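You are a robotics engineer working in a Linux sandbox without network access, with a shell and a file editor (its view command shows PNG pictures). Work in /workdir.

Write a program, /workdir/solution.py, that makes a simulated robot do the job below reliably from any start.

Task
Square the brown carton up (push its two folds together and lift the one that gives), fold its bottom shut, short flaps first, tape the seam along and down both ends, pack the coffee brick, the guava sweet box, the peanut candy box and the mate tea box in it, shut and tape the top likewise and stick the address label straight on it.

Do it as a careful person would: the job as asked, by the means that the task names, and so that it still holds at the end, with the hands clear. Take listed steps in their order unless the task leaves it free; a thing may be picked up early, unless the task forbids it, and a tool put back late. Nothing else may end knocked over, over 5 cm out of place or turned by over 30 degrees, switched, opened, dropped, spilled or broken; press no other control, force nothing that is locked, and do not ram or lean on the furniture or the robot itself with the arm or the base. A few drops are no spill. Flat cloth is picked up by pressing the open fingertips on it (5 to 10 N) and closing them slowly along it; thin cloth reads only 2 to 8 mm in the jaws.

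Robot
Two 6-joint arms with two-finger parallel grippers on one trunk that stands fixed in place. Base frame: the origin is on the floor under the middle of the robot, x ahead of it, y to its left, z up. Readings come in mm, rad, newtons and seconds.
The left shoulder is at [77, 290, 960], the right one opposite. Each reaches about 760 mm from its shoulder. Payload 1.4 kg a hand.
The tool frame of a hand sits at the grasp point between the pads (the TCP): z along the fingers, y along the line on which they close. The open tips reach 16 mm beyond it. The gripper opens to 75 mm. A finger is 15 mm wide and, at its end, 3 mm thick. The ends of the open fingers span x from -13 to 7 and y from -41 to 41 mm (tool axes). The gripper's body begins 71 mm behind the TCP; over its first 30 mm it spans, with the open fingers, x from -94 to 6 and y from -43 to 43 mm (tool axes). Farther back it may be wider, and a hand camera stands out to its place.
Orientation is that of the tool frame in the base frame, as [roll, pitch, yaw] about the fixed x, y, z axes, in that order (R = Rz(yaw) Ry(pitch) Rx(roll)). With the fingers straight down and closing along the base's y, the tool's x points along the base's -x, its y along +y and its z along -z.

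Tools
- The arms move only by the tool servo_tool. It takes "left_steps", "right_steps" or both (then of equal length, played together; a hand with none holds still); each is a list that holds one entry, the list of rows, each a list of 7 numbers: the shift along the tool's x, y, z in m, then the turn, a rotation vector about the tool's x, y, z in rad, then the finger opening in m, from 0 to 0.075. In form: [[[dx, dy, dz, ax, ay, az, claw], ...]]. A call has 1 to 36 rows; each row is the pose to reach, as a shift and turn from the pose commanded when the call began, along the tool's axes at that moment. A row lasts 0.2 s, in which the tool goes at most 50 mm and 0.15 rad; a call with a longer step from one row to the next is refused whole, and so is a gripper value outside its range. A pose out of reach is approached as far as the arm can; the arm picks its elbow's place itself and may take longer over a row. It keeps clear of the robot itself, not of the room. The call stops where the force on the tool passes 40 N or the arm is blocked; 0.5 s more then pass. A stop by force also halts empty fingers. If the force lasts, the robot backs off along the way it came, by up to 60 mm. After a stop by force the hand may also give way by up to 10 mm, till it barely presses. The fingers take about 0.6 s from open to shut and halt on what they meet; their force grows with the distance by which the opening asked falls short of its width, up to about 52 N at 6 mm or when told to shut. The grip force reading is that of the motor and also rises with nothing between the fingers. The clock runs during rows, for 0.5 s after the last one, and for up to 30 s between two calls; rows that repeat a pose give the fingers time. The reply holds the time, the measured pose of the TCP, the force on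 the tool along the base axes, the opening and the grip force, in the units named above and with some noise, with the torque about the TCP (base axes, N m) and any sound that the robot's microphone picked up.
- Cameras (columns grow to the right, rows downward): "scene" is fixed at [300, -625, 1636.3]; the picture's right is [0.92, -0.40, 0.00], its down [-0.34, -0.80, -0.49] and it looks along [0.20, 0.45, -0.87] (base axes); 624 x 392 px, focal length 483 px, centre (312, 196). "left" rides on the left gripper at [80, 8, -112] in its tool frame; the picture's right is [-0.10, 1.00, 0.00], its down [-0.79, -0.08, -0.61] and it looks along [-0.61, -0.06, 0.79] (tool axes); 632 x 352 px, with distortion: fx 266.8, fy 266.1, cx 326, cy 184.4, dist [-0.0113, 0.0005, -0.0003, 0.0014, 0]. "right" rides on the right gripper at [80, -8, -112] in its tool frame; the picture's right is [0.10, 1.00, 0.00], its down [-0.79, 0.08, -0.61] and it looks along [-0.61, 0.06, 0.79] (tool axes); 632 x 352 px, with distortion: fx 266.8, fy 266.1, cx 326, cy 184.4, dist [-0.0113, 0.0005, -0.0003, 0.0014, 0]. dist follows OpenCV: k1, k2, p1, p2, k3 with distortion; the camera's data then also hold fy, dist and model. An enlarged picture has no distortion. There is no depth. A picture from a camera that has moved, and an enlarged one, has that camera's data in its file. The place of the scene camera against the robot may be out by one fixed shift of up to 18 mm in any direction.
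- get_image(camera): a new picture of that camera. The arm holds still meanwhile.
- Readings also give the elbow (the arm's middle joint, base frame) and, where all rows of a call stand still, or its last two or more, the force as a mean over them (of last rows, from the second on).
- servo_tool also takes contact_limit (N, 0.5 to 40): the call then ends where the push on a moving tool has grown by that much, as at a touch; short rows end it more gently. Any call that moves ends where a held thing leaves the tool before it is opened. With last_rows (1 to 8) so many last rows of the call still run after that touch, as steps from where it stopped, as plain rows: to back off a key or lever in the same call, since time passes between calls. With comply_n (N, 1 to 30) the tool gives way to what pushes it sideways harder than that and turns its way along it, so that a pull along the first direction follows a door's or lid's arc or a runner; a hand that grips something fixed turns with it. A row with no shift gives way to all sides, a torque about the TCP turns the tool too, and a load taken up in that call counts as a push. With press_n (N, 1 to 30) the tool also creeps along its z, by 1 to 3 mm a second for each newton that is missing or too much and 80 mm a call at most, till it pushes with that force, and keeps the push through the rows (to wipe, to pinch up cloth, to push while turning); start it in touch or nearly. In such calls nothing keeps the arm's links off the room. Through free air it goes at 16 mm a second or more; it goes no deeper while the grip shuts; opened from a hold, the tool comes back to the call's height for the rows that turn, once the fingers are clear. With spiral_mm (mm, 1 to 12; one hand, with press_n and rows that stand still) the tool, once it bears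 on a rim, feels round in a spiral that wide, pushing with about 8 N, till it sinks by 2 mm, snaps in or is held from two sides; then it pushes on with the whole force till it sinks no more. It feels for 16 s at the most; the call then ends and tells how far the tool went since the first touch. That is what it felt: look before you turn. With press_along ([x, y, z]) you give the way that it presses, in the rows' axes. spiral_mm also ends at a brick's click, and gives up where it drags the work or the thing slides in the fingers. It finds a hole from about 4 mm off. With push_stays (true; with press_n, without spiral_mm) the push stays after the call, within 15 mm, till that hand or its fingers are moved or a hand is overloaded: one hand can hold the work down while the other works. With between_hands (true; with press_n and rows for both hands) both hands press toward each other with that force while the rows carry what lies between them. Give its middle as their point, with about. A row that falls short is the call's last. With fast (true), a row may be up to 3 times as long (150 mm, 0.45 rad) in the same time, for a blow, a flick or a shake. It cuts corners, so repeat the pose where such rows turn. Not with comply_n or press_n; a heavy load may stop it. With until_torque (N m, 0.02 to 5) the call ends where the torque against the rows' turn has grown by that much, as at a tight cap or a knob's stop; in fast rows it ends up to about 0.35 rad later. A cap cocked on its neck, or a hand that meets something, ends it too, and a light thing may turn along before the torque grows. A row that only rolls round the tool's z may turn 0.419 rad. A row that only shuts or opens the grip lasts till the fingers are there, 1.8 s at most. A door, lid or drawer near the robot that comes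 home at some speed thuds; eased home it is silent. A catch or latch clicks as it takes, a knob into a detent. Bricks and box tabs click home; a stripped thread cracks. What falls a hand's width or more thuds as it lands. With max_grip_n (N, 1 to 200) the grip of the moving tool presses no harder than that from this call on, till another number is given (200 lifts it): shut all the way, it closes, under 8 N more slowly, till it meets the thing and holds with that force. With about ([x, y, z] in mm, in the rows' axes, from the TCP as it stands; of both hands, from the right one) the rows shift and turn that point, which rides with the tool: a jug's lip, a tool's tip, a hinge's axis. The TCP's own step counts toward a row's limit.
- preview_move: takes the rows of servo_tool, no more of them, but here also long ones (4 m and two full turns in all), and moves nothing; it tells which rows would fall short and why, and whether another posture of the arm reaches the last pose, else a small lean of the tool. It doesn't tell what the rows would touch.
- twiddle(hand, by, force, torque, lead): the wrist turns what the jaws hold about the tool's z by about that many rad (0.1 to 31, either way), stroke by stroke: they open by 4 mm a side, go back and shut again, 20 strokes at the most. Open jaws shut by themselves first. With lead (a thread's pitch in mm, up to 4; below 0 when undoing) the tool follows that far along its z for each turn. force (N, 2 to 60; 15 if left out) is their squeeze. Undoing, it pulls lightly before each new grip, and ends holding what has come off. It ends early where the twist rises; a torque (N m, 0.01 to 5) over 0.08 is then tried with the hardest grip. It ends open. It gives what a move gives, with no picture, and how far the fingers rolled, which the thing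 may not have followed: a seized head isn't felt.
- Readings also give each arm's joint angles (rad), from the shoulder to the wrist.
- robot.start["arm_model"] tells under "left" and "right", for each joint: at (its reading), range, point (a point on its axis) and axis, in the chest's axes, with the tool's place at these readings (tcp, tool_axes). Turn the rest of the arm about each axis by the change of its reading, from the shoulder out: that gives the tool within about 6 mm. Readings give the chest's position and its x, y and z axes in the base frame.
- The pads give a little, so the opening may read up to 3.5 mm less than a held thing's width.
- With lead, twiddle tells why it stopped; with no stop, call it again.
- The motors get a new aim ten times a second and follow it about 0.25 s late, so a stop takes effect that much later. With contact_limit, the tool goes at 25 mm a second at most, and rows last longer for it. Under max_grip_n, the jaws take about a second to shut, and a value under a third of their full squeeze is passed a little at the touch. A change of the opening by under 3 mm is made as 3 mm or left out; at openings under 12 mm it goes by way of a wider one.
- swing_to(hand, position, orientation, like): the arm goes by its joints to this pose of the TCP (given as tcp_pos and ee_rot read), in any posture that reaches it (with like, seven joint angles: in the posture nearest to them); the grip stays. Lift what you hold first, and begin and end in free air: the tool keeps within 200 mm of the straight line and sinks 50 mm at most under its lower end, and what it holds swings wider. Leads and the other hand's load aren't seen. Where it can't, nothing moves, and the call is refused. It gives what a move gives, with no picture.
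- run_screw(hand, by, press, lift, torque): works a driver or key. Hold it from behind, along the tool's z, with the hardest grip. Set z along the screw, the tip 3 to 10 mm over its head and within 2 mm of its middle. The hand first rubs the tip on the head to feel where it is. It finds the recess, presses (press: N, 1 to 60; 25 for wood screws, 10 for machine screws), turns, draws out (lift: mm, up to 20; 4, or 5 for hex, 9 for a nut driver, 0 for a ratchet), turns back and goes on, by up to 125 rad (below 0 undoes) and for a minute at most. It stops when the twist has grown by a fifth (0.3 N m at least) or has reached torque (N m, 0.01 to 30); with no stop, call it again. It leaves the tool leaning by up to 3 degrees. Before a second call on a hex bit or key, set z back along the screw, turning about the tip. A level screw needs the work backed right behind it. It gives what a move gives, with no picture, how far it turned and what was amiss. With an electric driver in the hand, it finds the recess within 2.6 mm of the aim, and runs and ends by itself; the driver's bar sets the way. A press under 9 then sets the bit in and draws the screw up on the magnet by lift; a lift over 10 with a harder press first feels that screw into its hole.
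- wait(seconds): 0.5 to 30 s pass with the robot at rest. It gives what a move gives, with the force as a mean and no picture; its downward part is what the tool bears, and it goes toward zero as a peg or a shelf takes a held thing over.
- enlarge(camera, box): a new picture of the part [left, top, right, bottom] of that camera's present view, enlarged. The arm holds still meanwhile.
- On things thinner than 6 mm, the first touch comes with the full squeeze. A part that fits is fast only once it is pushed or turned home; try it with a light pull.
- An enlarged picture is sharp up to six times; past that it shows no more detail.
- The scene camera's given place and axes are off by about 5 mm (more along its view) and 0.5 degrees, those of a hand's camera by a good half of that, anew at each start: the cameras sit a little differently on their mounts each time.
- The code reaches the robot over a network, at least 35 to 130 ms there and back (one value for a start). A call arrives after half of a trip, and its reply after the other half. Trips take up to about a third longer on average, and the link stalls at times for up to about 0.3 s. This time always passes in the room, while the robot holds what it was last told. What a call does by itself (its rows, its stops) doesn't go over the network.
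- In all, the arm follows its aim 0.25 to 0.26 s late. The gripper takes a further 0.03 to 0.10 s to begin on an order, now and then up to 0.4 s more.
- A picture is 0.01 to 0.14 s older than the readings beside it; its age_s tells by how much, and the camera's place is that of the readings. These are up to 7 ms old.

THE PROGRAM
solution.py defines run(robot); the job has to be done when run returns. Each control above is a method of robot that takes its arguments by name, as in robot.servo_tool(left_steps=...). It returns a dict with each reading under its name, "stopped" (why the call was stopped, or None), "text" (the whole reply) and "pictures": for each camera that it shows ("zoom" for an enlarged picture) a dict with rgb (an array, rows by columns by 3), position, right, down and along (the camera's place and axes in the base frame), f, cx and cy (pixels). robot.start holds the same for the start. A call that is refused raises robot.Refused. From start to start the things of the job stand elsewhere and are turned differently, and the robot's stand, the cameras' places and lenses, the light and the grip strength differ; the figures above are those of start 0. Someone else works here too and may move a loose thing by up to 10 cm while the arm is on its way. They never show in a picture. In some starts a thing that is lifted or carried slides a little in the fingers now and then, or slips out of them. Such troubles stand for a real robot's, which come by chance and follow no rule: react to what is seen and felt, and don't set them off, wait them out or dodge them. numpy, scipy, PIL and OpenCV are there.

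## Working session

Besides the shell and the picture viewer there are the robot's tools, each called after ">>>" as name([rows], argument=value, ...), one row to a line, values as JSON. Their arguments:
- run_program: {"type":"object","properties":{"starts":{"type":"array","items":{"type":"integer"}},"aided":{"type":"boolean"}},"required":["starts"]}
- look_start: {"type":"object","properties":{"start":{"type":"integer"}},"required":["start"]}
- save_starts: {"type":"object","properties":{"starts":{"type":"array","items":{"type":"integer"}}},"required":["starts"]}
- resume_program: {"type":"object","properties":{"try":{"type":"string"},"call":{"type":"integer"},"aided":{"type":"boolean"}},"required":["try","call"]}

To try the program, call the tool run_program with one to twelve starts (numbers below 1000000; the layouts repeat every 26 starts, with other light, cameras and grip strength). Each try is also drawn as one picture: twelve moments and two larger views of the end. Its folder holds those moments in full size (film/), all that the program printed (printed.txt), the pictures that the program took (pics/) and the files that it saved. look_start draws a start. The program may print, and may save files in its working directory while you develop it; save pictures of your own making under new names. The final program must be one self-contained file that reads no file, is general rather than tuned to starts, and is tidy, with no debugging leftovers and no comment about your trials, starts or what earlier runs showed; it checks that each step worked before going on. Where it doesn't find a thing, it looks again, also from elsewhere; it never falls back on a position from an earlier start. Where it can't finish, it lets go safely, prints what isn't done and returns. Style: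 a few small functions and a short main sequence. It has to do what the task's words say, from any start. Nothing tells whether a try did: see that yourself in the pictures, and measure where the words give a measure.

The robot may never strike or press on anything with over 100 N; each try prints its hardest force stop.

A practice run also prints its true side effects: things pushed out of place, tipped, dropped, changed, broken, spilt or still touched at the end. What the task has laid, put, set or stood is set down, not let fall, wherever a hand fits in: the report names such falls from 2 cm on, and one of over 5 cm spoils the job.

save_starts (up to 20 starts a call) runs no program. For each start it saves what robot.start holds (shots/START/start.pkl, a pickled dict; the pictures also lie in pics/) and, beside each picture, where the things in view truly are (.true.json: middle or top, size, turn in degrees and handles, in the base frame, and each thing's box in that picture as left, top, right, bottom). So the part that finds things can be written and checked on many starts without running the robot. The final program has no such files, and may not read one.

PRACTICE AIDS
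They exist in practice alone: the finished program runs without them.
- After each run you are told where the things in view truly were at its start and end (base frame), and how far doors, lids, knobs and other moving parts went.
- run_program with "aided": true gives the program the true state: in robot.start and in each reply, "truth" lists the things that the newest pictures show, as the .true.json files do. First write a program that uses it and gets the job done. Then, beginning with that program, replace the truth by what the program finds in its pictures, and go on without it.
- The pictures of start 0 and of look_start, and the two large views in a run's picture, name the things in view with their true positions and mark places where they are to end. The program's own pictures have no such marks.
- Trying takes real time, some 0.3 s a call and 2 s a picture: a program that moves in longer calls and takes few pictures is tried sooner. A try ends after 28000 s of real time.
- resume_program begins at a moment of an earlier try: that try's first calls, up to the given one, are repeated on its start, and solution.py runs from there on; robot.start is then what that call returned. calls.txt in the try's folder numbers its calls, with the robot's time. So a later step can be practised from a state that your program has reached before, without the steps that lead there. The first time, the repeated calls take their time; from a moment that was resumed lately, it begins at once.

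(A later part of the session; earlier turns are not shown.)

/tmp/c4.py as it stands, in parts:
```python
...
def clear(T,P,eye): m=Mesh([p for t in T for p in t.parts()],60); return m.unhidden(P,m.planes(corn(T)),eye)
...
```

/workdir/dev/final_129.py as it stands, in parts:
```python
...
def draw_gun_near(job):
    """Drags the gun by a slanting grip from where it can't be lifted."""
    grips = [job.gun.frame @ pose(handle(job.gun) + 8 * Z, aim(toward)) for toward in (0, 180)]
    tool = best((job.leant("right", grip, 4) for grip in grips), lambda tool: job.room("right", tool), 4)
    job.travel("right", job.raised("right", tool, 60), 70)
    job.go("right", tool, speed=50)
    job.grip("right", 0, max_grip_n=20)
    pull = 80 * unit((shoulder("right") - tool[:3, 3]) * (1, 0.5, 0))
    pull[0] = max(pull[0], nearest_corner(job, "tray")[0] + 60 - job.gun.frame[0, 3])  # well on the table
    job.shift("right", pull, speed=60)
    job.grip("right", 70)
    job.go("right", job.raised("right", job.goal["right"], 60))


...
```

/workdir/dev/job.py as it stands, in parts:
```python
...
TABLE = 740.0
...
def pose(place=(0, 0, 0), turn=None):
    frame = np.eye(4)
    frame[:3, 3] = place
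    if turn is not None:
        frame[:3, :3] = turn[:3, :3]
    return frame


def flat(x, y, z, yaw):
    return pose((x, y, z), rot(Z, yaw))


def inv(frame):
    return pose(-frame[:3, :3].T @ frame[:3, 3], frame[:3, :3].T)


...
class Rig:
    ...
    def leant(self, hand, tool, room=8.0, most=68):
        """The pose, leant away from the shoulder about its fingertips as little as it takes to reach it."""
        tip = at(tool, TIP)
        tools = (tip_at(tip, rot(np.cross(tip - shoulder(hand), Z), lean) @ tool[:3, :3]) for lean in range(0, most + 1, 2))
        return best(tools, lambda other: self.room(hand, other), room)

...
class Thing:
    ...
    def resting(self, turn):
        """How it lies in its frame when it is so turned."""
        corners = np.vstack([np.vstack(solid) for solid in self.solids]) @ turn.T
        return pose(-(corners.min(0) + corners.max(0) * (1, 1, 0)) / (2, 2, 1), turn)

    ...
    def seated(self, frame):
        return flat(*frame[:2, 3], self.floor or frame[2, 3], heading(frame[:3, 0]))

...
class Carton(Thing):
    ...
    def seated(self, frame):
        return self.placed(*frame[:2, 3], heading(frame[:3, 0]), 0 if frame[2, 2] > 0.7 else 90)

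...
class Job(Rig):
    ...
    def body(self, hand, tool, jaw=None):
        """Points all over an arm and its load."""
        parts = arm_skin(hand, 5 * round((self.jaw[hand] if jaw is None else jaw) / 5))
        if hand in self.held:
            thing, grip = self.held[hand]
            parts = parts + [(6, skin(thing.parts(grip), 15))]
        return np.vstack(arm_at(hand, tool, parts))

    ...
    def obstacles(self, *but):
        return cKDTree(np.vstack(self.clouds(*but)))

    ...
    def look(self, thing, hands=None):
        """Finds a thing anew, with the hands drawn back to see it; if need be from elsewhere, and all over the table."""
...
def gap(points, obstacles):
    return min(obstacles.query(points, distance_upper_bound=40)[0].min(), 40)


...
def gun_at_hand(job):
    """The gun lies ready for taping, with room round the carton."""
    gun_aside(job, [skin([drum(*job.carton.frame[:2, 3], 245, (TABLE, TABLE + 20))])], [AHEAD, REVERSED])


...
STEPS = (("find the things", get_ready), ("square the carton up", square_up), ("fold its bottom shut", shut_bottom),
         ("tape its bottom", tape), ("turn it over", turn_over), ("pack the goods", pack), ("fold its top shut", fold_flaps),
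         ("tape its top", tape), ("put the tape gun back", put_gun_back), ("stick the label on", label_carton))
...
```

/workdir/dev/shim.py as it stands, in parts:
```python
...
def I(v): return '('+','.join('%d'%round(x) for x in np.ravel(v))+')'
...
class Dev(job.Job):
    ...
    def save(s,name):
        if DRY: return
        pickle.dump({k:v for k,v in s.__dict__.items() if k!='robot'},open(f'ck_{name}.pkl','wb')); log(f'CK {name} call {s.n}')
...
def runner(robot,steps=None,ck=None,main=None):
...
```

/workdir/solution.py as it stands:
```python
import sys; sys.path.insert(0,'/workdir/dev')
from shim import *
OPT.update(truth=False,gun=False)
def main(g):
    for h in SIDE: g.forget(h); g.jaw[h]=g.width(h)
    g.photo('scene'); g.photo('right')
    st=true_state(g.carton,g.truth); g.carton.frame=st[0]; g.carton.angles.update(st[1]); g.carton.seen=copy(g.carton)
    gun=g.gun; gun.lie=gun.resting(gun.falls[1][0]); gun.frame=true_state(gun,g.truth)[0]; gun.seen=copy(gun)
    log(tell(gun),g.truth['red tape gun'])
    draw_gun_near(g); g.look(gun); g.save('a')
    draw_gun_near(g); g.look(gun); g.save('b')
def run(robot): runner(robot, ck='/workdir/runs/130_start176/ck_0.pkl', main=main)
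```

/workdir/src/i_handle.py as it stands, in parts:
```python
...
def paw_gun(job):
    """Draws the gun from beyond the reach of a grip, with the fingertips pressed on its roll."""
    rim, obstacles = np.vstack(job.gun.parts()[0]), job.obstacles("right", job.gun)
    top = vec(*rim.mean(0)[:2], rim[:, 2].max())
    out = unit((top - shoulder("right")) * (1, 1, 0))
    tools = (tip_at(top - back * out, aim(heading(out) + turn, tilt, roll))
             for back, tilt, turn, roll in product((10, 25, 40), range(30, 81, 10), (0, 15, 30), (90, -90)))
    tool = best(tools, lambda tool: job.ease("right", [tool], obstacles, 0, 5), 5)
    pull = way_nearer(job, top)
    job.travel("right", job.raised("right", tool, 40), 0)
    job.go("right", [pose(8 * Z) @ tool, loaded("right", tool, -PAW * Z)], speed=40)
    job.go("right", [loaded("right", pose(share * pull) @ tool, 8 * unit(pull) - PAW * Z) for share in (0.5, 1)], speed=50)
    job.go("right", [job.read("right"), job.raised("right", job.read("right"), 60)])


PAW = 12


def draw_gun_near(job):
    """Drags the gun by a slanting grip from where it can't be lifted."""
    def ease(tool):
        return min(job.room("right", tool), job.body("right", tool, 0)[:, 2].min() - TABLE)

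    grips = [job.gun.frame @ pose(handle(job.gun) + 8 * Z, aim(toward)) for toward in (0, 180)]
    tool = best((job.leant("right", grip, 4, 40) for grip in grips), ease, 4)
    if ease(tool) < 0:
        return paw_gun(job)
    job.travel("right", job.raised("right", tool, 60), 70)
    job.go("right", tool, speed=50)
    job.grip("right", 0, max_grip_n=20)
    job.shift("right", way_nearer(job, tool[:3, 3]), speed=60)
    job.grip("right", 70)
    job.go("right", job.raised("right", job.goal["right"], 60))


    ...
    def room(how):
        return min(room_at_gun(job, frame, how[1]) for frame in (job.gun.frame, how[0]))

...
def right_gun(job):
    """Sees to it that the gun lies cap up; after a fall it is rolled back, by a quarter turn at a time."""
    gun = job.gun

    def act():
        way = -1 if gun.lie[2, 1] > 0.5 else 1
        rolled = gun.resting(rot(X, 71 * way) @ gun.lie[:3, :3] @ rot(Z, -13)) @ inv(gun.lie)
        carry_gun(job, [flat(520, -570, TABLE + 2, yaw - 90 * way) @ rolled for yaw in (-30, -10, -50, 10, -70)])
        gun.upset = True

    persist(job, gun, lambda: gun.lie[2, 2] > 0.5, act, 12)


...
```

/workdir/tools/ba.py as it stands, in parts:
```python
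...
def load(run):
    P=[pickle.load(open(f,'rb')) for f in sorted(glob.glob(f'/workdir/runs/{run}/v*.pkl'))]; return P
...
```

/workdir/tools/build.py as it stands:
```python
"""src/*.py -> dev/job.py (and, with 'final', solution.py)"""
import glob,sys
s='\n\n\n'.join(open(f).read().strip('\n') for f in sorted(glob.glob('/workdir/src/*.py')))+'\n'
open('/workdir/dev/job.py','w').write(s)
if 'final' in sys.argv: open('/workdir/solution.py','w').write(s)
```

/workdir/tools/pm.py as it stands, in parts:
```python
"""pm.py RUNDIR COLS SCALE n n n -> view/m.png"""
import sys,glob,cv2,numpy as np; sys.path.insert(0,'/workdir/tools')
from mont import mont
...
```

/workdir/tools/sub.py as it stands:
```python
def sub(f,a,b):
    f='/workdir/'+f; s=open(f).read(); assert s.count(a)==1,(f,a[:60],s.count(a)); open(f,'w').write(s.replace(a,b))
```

>>> resume_program(try="129_start176", call=282, aided=true)

```text
start 176: the program ran to its end; ended at 703 s after 23 calls; force stops 0; side effects: none; picture: runs/131_start176/film.png
truly, at the start (base frame, mm): brown carton middle [459.0, -157.0, 742.0], turned -88.0 degrees; coffee brick middle [355.0, 13.0, 764.0], turned 12.0 degrees; brown carton inside top [415.0, -159.0, 818.0], turned -88.0 degrees; guava sweet box middle [454.0, 30.0, 761.0], turned 7.0 degrees; peanut candy box middle [341.0, 98.0, 763.0], turned 9.0 degrees; mate tea box middle [439.0, 115.0, 764.0], turned 13.0 degrees; address label middle [574.0, 86.0, 815.0], turned -79.0 degrees; brown carton left bottom flap middle [374.0, -135.0, 748.0], turned to 0.0 degrees (shut 90.0, open 0.0); brown carton front bottom flap middle [370.0, -160.0, 742.0], turned to 0.0 degrees (shut 90.0, open 0.0); pantry tray middle [397.0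, 64.0, 746.0], turned 10.0 degrees; brown carton back bottom flap middle [375.0, -310.0, 751.0], turned to 0.0 degrees (shut 90.0, open 0.0); brown carton left wall middle [458.0, -132.0, 748.0], turned to 2.0 degrees (shut 90.0, open 0.0); brown carton back wall middle [464.0, -307.0, 751.0], turned to 178.0 degrees (shut 90.0, open 0.0); brown carton left top flap middle [543.0, -129.0, 748.0], turned to 0.0 degrees (shut 90.0, open 0.0); brown carton front top flap middle [548.0, -154.0, 742.0], turned to 0.0 degrees (shut 90.0, open 0.0); brown carton back top flap middle [553.0, -304.0, 751.0], turned to 0.0 degrees (shut 90.0, open 0.0)
truly, at the end (base frame, mm): brown carton middle [367.0, -262.0, 866.0], turned -49.0 degrees; coffee brick middle [355.0, 13.0, 764.0], turned 12.0 degrees; brown carton inside top [425.0, -211.0, 911.0], turned -49.0 degrees; guava sweet box middle [454.0, 30.0, 761.0], turned 7.0 degrees; peanut candy box middle [341.0, 98.0, 763.0], turned 9.0 degrees; mate tea box middle [439.0, 115.0, 764.0], turned 13.0 degrees; address label middle [574.0, 86.0, 815.0], turned -79.0 degrees; red tape gun middle [635.0, -564.0, 767.0], turned -146.0 degrees; brown carton right wall middle [494.0, -291.0, 866.0], turned to 87.5 degrees (shut 90.0, open 0.0); brown carton right bottom flap middle [470.0, -261.0, 914.0], turned to 88.8 degrees (shut 90.0, open 0.0); brown carton right top flap middle [492.0, -289.0, 782.0], turned to 3.3 degrees (shut 90.0, open 0.0); brown carton front bottom flap middle [390.0, -242.0, 940.0], turned to 53.0 degrees (shut 90.0, open 0.0); brown carton front top flap middle [367.0, -261.0, 778.0], turned to 0.7 degrees (shut 90.0, open 0.0); brown carton back bottom flap middle [464.0, -186.0, 940.0], turned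 to 53.1 degrees (shut 90.0, open 0.0)
truly, parts that move: brown carton left bottom flap turns from 90 (shut) to 0 (open) degrees: 0 at the start, 0 to 126.8 on the way, 88.8 at the end; brown carton front bottom flap turns from 90 (shut) to 0 (open) degrees: 0 at the start, -1.5 to 90.3 on the way, 53 at the end; brown carton back bottom flap turns from 90 (shut) to 0 (open) degrees: 0 at the start, -12.1 to 90.3 on the way, 53.1 at the end; brown carton left wall turns from 90 (shut) to 0 (open) degrees: 2 at the start, 2 to 135 on the way, 87.5 at the end; brown carton back wall turns from 90 (shut) to 0 (open) degrees: 178 at the start, 45 to 178 on the way, 92.5 at the end; brown carton left top flap turns from 90 (shut) to 0 (open) degrees: 0 at the start, 0 to 1.2 on the way, 1.1 at the end; brown carton front top flap turns from 90 (shut) to 0 (open) degrees: 0 at the start, -9.4 to 2.1 on the way, 0.7 at the end; brown carton back top flap turns from 90 (shut) to 0 (open) degrees: 0 at the start, -4.3 to 1.4 on the way, 0.5 at the end
```

```bash
cd /workdir && cut -c1-260 runs/131_start176/log.txt; cut -c1-170 runs/131_start176/trace.txt
```

```text
tape LIE(0,0,-1) (759,-593,740) y-147 t0 {'name': 'red tape gun', 'centre': [760.0, -592.0, 767.0], 'size': [307.0, 125.0, 58.0], 'yaw': -147.0, 'tilt': 176, 'foot_top_z': [726.0, 808.0], 'handles': [[848.0, -556.0, 761.0]], 'n': 69}
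[77 t=674] L1  tape LIE(0,0,-1) (691,-584,740) y-147 t0 e(-7,-3,0) q36
[80 t=677] L2  tape LIE(0,0,-1) (691,-582,740) y-147 t0 e(-7,-2,0) q38
CK a call 80
[87 t=699] L3  tape LIE(0,0,-1) (627,-568,740) y-146 t0 e(-7,-3,0) q39
[90 t=702] L4  tape LIE(0,0,-1) (627,-568,740) y-145 t0 e(-7,-3,0) q37
CK b call 90
real 68 s, sim 702 s, 90 calls
71 t664 paw_gun:1286 |r (718,-599,839) e(0,0,1) F(-4,2,1) w0   *carton (427,-214,866) y-49 t0 n53 r89 f53 l0 c88 *tape LIE(0,0,-1) (759,-593,740) y-147 t0
72 t667 paw_gun:1287 |r (715,-596,788) e(33,-14,48) F(-3,1,15) w0  
73 t670 paw_gun:1288 |r (634,-582,788) e(53,-22,60) F(3,-1,13) w0   *tape LIE(0,0,-1) (694,-581,740) y-147 t0
74 t672 paw_gun:1289 |r (638,-581,851) e(4,1,3) F(0,0,0) w0   *tape LIE(0,0,-1) (698,-582,740) y-147 t0
75 t674  |r (631,-600,935) e(-1,1,0) F(0,0,-1) w75  
78 t677  |r (572,-626,942) e(0,1,0) F(0,0,-1) w75  
81 t685 paw_gun:1286 |r (653,-588,841) e(2,1,3) F(0,0,1) w0  
82 t688 paw_gun:1287 |r (645,-586,789) e(28,-10,33) F(-6,3,18) w0  
83 t691 paw_gun:1288 |r (568,-568,789) e(52,-23,45) F(5,-2,12) w0   *tape LIE(0,0,-1) (629,-565,740) y-146 t0
84 t693 paw_gun:1289 |r (573,-567,852) e(5,1,2) F(1,0,-1) w0   *tape LIE(0,0,-1) (634,-565,740) y-146 t0
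85 t699  |r (572,-590,943) e(0,-1,1) F(-4,1,-1) w75  
88 t702  |r (509,-611,942) e(1,-1,0) F(2,-1,0) w75  
```

View /workdir/runs/131_start176/film.png

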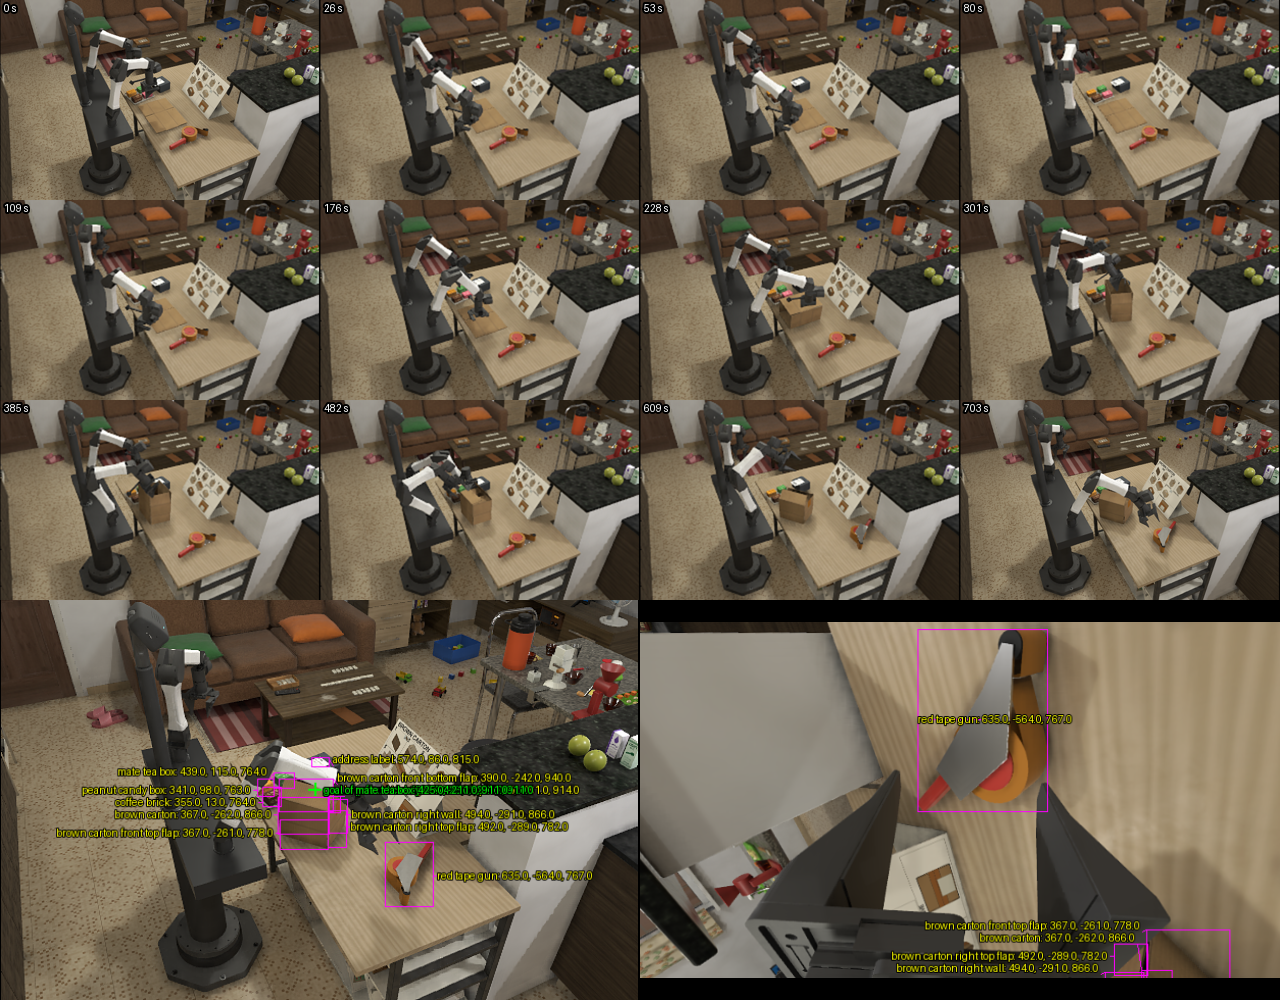

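```bash
cd /workdir && cat > /tmp/e.py <<'EOF'
import sys; sys.path.insert(0,'/workdir/tools')
from sub import sub
sub('src/i_handle.py','PAW = 12\n\n\n','')
sub('src/i_handle.py','tool, -PAW * Z','tool, -12 * Z')
sub('src/i_handle.py','- PAW * Z','- 12 * Z')
sub('src/i_handle.py','job.body("right", tool, 0)[:, 2].min() - TABLE)','job.body("right", tool, 70)[:, 2].min() - TABLE)')
sub('src/i_handle.py','job.leant("right", grip, 4, 40) for grip','job.leant("right", grip, 4) for grip')
EOF
python3 /tmp/e.py; python3 tools/build.py; cat > tools/gunconv.py <<'EOF'
"""does the gun's recovery converge from any landing? (no motion, only the choices)"""
import sys; sys.path.insert(0,'/workdir/dev')
from shim import *
class R: start=None
ck='/workdir/runs/131_start176/ck_b.pkl'; R.start=pickle.load(open(ck,'rb'))['now']
g=Dev(R,ck); acts=[]; gun=g.gun
def take_gun(j,grip,up):
    T=gun.frame@grip; z=g.body('right',T,60)[:,2].min()-TABLE; c=gap(g.body('right',T,60),g.obstacles('right','left',gun))
    acts.append('T'+('!z' if z<0 else '')+('!c' if c<5 else ''))
def put_down(j,h,place,jaw):
    T=place@gun.lie; k=np.argmax([f[0][2]@T[2,:3] for f in gun.falls]); gun.lie=gun.resting(gun.falls[k][0]); gun.frame=gun.seated(T@inv(gun.lie))
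rw=job.way_nearer
def way(j,p):
    w=rw(j,p); way.w=w; return w
def travel(h,T,jaw=None): travel.T=T
def go(h,way_,jaw=None,**k):
    if not hasattr(go,'T') or go.T is None: go.T=np.reshape(way_,(-1,4,4))[0]
    return True
rd=job.draw_gun_near; rp=job.paw_gun
def paw(j): paw.used=True; rp(j)
def draw(j):
    paw.used=False; go.T=None; rd(j); r=g.room('right',go.T); c=gap(g.body('right',go.T,0 if paw.used else 70),g.obstacles('right','left',gun))
    acts.append(('p' if paw.used else 'd')+('!r' if r<-1 else '')+('!c' if c<5 else ''))
    if r>=-1: gun.frame=pose(0.82*way.w)@gun.frame
job.take_gun,job.put_down,job.way_nearer,job.draw_gun_near,job.paw_gun=take_gun,put_down,way,draw,paw
g.travel,g.go,g.grip,g.shift,g.look=travel,go,lambda *a,**k:0,lambda *a,**k:0,lambda *a,**k:0
for xy in eval(sys.argv[1]):
  for k in eval(sys.argv[2]):
    out=[]
    for yaw in range(-180,180,30):
        gun.lie=gun.resting(gun.falls[k][0]); gun.frame=flat(*xy,TABLE,yaw); acts.clear()
        try: job.gun_at_hand(g); out.append(''.join(acts) or '-')
        except Trouble: out.append(f'FAIL{yaw}:'+''.join(acts)[:10]+I(gun.frame[:2,3]))
    print(xy,k,*out,flush=True)
EOF
(time python3 tools/gunconv.py "[(760,-590),(430,-520)]" "range(5)") > /tmp/g1.txt 2>&1 & python3 tools/gunconv.py "[(560,-760),(640,-480)]" "range(5)" > /tmp/g2.txt 2>&1; wait; cat /tmp/g1.txt /tmp/g2.txt
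```

```text
(760, -590) 0 ppddT pppdT ppddT pddT pdT dT ddT pddT pppdT pppdT pppdT ppddT
(760, -590) 1 pppddTdTdT ppppdTdTdT pppdTdTdT ppdTdTdT ppTdTdT dTdTdT dTdTdT pdTdTdT ppddTdTdT pppdTdTdT pppdTdTdT ppdddTdTdT
(760, -590) 2 ppTdT ppTdT pppdTdT ppdTdT ppdTdT ddTdT pdTdT ppdTdT pppdTdT pppTdT ppTdT pTdT
(760, -590) 3 pddTdT pdddTdT pdddTdT dddTdT dddTdT dddTdT dddTdT dddTdT ddddTdT pdddTdT pddTdT pddTdT
(760, -590) 4 pdTT pddTT ddddTT ddddddTT dddddddTT dddddddTT dddddddTT ddddddTT ddddTT pddTT pdTT pdTT
(430, -520) 0 T T T T T T T T T T T T
(430, -520) 1 TdTdT TdTdT TdTdT T!cdTdT TdTdT TdTdT TdTdT TdTdT TdTdT TdTdT TdTdT TdTdT
(430, -520) 2 TdT TdT TdT TdT TdT TdT TdT TdT TdT TdT TdT TdT
(430, -520) 3 TdT TdT TdT TdT TdT TdT TdT TdT TdT TdT TdT TdT
(430, -520) 4 TT TT TT dTT ddTT ddTT dTT dTT TT TT TT TT

real	1m34.957s
user	1m32.506s
sys	0m0.126s
(560, -760) 0 pddT pddT pdT dT T T pT pddT pddT ppdT pddT pddT
(560, -760) 1 ppdTdTdT ppdTdTdT pddTdTdT pTdTdT TdTdT TdTdT TdTdT pdTdTdT pddTdTdT ppdTdTdT pddTdTdT pddTdTdT
(560, -760) 2 pTdT pddTdT pddTdT pdTdT dTdT dTdT pdTdT pddTdT pddTdT pTdT TdT TdT
(560, -760) 3 ddTdT dddTdT dddTdT ddTdT dTdT dTdT ddTdT dddTdT dddTdT ddTdT ddTdT ddTdT
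(560, -760) 4 ddTT dddTT dddddTT dddddddTT ddTT ddTT ddddddTT dddTT dddTT ddTT dTT dTT
(640, -480) 0 ddT ddT dT dT T T T T ddT ddT pdT ddT
(640, -480) 1 ddTdTdT pdTdTdT pdTdTdT ddT!cdTdT TdTdT TdTdT TdTdT TdTdT dTdTdT ddTdTdT pdTdTdT ddTdTdT
(640, -480) 2 TdT TdT ddTdT dTdT TdT TdT TdT dTdT ddTdT dTdT TdT TdT
(640, -480) 3 TdT dTdT ddTdT dTdT dTdT TdT TdT dTdT ddTdT ddTdT dddTdT TdT
(640, -480) 4 TT TT ddTT dddTT ddddTT dTT dTT dddddTT ddTT dTT TT TT
```

```bash
cd /workdir && python3 - <<'EOF'
import sys; sys.path.insert(0,'/workdir/tools')
from sub import sub
sub('src/i_handle.py','lambda: gun.lie[2, 2] > 0.5, act, 12)','lambda: gun.lie[2, 2] > 0.5, act, 16)')
EOF
python3 tools/build.py; tail -2 runs/131_start176/calls.txt; cat > solution.py <<'EOF'
import sys; sys.path.insert(0,'/workdir/dev')
from shim import *
OPT.update(truth=False,gun=False)
def main(g):
    g.look(g.carton)
    for i in range(3,10): STEPS[i][1](g); g.save(str(i))
def run(robot): runner(robot, ck='/workdir/runs/131_start176/ck_b.pkl', main=main)
EOF
```

```text
304 702.5 s get_image
305 702.6 s enlarge
```

>>> resume_program(try="131_start176", call=305, aided=true)

```text
start 176: the simulator could not run this start; take another
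```

```bash
cd /workdir && ls runs | tail -3; ls runs/132_start176 | head -50; cut -c1-200 runs/132_start176/log.txt | tail -60; free -m
```

```text
130_start176
131_start176
132_start176
ck_3.pkl
ck_4.pkl
ck_5.pkl
log.txt
look005.pkl
look006.pkl
look007.pkl
look008.pkl
look009.pkl
look010.pkl
look011.pkl
look012.pkl
look013.pkl
look014.pkl
look015.pkl
look016.pkl
look017.pkl
look018.pkl
look019.pkl
look020.pkl
look021.pkl
look022.pkl
look023.pkl
look024.pkl
look025.pkl
look026.pkl
look027.pkl
look028.pkl
look029.pkl
look030.pkl
look031.pkl
look032.pkl
look033.pkl
look034.pkl
look035.pkl
look036.pkl
look037.pkl
look038.pkl
look039.pkl
look040.pkl
look041.pkl
look042.pkl
look043.pkl
look044.pkl
look045.pkl
look046.pkl
look047.pkl
look048.pkl
pics
printed.txt
[96 t=712] L5  carton (425,-214,866) y-50 t0 n59 r90 f51 l90 c88 e(-2,0,0) q40
[104 t=741] L6 gun_aside>right_gun:1343 tape LIE(0,0,-1) (567,-548,740) y-145 t0 e(-6,-2,0) q38
[107 t=752] L7 gun_aside>right_gun:1343 tape LIE(0,0,-1) (566,-549,740) y-145 t0 e(-7,-3,0) q39
[116 t=782] L8 gun_aside>right_gun:1343 tape LIE(0,0,-1) (495,-539,740) y-146 t0 e(-6,-3,0) q36
[119 t=799] L9 gun_aside>right_gun:1343 tape LIE(0,0,-1) (493,-539,740) y-146 t0 e(-8,-3,0) q36
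[123 t=816] L10 take_gun>take:1219 tape LIE(0,0,-1) (494,-538,740) y-146 t0 e(-7,-2,0) q38
  # 130 carry_gun>put_down:1237 stopped in row 5 (right hand): the held thing left the tool; the commanded pose is now the measured one
PRINT Once more, as the tape gun slipped out of the fingers.
[137 t=838] L11 gun_aside>right_gun:1343 tape LIE(0,0,-1) (609,-627,740) y-129 t0 e(-8,-5,0) q41
[140 t=848] L12 gun_aside>right_gun:1343 tape LIE(0,0,-1) (611,-624,740) y-128 t0 e(-6,-2,0) q39
[147 t=877] L13 gun_aside>right_gun:1343 tape LIE(0,0,-1) (550,-605,740) y-129 t0 e(-5,-4,0) q40
[150 t=887] L14 gun_aside>right_gun:1343 tape LIE(0,0,-1) (552,-605,740) y-129 t0 e(-6,-3,0) q38
[159 t=916] L15 gun_aside>right_gun:1343 tape LIE(0,0,-1) (485,-585,740) y-124 t0 e(-6,-4,0) q40
[162 t=932] L16 gun_aside>right_gun:1343 tape LIE(0,0,-1) (483,-586,740) y-124 t0 e(-8,-5,0) q39
[166 t=950] L17 take_gun>take:1219 tape LIE(0,0,-1) (486,-584,740) y-124 t0 e(-6,-3,0) q39
[183 t=976] L18 gun_aside>right_gun:1343 tape LIE(0,-1,0) (514,-550,740) y-123 t0 e(0,8,0) y-10 q37
[186 t=992] L19 gun_aside>right_gun:1343 tape LIE(0,-1,0) (512,-550,740) y-123 t0 e(-8,-5,0) q34
[196 t=1017] L20 gun_aside>right_gun:1343 tape LIE(0,-1,0) (443,-529,740) y-123 t0 e(-7,-2,0) q39
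[199 t=1027] L21 gun_aside>right_gun:1343 tape LIE(0,-1,0) (443,-528,740) y-122 t0 e(-7,-2,0) q32
[203 t=1042] L22 take_gun>take:1219 tape LIE(0,-1,0) (441,-535,740) y-123 t0 e(-9,-9,0) q43
[218 t=1072] L23 gun_aside>right_gun:1343 tape (518,-575,740) y-160 t0 e(-8,-5,0) q38
[221 t=1088] L24 gun_aside>right_gun:1343 tape (516,-576,740) y-160 t0 e(-10,-6,0) q38
[225 t=1106] L25 take_gun>take:1219 tape (518,-575,740) y-159 t0 e(-8,-5,0) q42
[240 t=1148] L26 gun_aside>move_gun:1353 tape (457,-572,740) y46 t0 e(-1,0,0) q40
[249 t=1174] L27 tape>hold_shut:1771 carton (421,-214,866) y-50 t0 n90 r90 f90 l90 c88 e(-6,0,0) q40
[252 t=1180] L28 take_gun>take:1219 tape (455,-570,740) y46 t0 e(-3,2,0) q46
[295 t=1276] L29 tape tape (456,-575,740) y45 t0 e(-2,2,0) q40
[300 t=1288] L30 tape carton (424,-203,866) y-49 t0 n90 r90 f90 l90 c90 e(-2,-4,0) q36
CK 3 call 300
[315 t=1328] L31 turn_over carton (406,-215,818) y-86 t90 n0 r0 f-6 l0 c90 e(-3,2,0) q37
[330 t=1368] L32 turn_over>set_upright:1685 carton (417,-217,794) y-87 t0 n2 r2 f-4 l4 c90 e(-3,1,2) q34
CK 4 call 330
[335 t=1386] L33 take_box>take:1219 coffee (352,13,744) y13 t0 e(-3,0,0) q25
[348 t=1414] L34 pack_next>put_in:2036 coffee (453,-258,747) y-88 t0 e(-7,-2,0) q30
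[352 t=1424] L35 pack>pack_next:2054 carton (414,-217,794) y-88 t0 n2 r2 f-4 l6 c90 e(-6,1,2) q31
[356 t=1436] L36 take_box>take:1219 guava (453,28,744) y6 t0 e(-1,-2,0) q43
  # 366 <genexpr>>lower:2008 stopped in row 3 (right hand): the force on the tool changed by as much as was asked; the commanded pose now lies on the row's line, as far along as the tool got
[371 t=1463] L37 pack_next>put_in:2036 guava (448,-173,747) y-88 t0 e(-6,-1,0) q37
[374 t=1468] L38 pack>pack_next:2054 carton (417,-218,794) y-88 t0 n2 r2 f-4 l6 c90 e(-5,1,2) q29
[378 t=1483] L39 take_box>take:1219 peanut (338,97,744) y8 t0 e(-3,-1,0) q42
[391 t=1509] L40 pack_next>put_in:2036 peanut (396,-266,747) y-86 t0 e(-3,-1,0) q39
[395 t=1519] L41 pack>pack_next:2054 carton (410,-217,794) y-86 t0 n2 r2 f-4 l4 c90 e(-7,1,2) q28
[400 t=1536] L42 take_box>take:1219 mate (439,115,744) y13 t0 e(0,0,0) q44
[413 t=1560] L43 pack_next>bring_near:1943 mate (341,19,744) y-90 t0 e(0,-2,0) q40
[418 t=1572] L44 take_box>take:1219 mate (339,21,744) y-91 t0 e(-2,0,0) q43
[431 t=1601] L45 pack_next>put_in:2036 mate (382,-176,747) y-85 t0 e(-6,-1,0) q44
[434 t=1606] L46 pack>pack_next:2054 carton (408,-218,794) y-88 t0 n2 r2 f-4 l4 c90 e(-5,1,2) q24
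CK 5 call 434
[445 t=1647] L47 fold_flaps carton (409,-217,794) y-87 t0 n2 r61 f-6 l63 c90 e(-3,2,2) q31
[462 t=1689] L48 fold_flaps carton (411,-221,794) y-88 t0 n0 r87 f38 l90 c90 e(-4,-1,2) q31
               total        used        free      shared  buff/cache   available
Mem:            3984         377        3564          13         318        3607
Swap:              0           0           0
```

```bash
cd /workdir && tail -5 runs/132_start176/trace.txt | cut -c1-200; python3 tools/build.py final && cp solution.py dev/final_133.py && sed -n '/^def way_nearer/,/^def gun_grips/p' solution.py; for s in 202 183 185 187 189 191 193; do echo -n "$s:$((s%26)) "; done
```

```text
463 t1698 pinch:1539 |l (331,-109,908) e(2,0,0) F(1,-1,0) w36  
464 t1699 pinch:1541 |l (332,-155,897) e(1,0,1) F(-1,1,1) w36  
465 t1700 pinch:1542 |l (333,-155,897) e(2,-1,0) F(-1,2,1) w3  
466 t1705 fold_long_flap:1642 |l (391,-152,855) e(7,0,14) F(1,5,10) w3   *carton (421,-226,804) y-87 t3 n81 r89 f30 l89 c92
467 t1707 fold_long_flap:1646 |l (366,-152,884) e(0,1,0) F(0,0,0) w2   *carton (410,-223,792) y-88 t0 n42 r86 f30 l86 c92
def way_nearer(job, place):
    """A shift of the gun from a place toward the arm, which leaves it well on the table."""
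    pull = 80 * unit((shoulder("right") - place) * (1, 0.5, 0))
    pull[0] = max(pull[0], nearest_corner(job, "tray")[0] + 60 - job.gun.frame[0, 3])
    return pull


def paw_gun(job):
    """Draws the gun from beyond the reach of a grip, with the fingertips pressed on its roll."""
    rim, obstacles = np.vstack(job.gun.parts()[0]), job.obstacles("right", job.gun)
    top = vec(*rim.mean(0)[:2], rim[:, 2].max())
    out = unit((top - shoulder("right")) * (1, 1, 0))
    tools = (tip_at(top - back * out, aim(heading(out) + turn, tilt, roll))
             for back, tilt, turn, roll in product((10, 25, 40), range(30, 81, 10), (0, 15, 30), (90, -90)))
    tool = best(tools, lambda tool: job.ease("right", [tool], obstacles, 0, 5), 5)
    pull = way_nearer(job, top)
    job.travel("right", job.raised("right", tool, 40), 0)
    job.go("right", [pose(8 * Z) @ tool, loaded("right", tool, -12 * Z)], speed=40)
    job.go("right", [loaded("right", pose(share * pull) @ tool, 8 * unit(pull) - 12 * Z) for share in (0.5, 1)], speed=50)
    job.go("right", [job.read("right"), job.raised("right", job.read("right"), 60)])


def draw_gun_near(job):
    """Drags the gun by a slanting grip from where it can't be lifted."""
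    def ease(tool):
        return min(job.room("right", tool), job.body("right", tool, 70)[:, 2].min() - TABLE)

    grips = [job.gun.frame @ pose(handle(job.gun) + 8 * Z, aim(toward)) for toward in (0, 180)]
    tool = best((job.leant("right", grip, 4) for grip in grips), ease, 4)
    if ease(tool) < 0:
        return paw_gun(job)
    job.travel("right", job.raised("right", tool, 60), 70)
    job.go("right", tool, speed=50)
    job.grip("right", 0, max_grip_n=20)
    job.shift("right", way_nearer(job, tool[:3, 3]), speed=60)
    job.grip("right", 70)
    job.go("right", job.raised("right", job.goal["right"], 60))


def gun_grips(job):
202:20 183:1 185:3 187:5 189:7 191:9 193:11 
```

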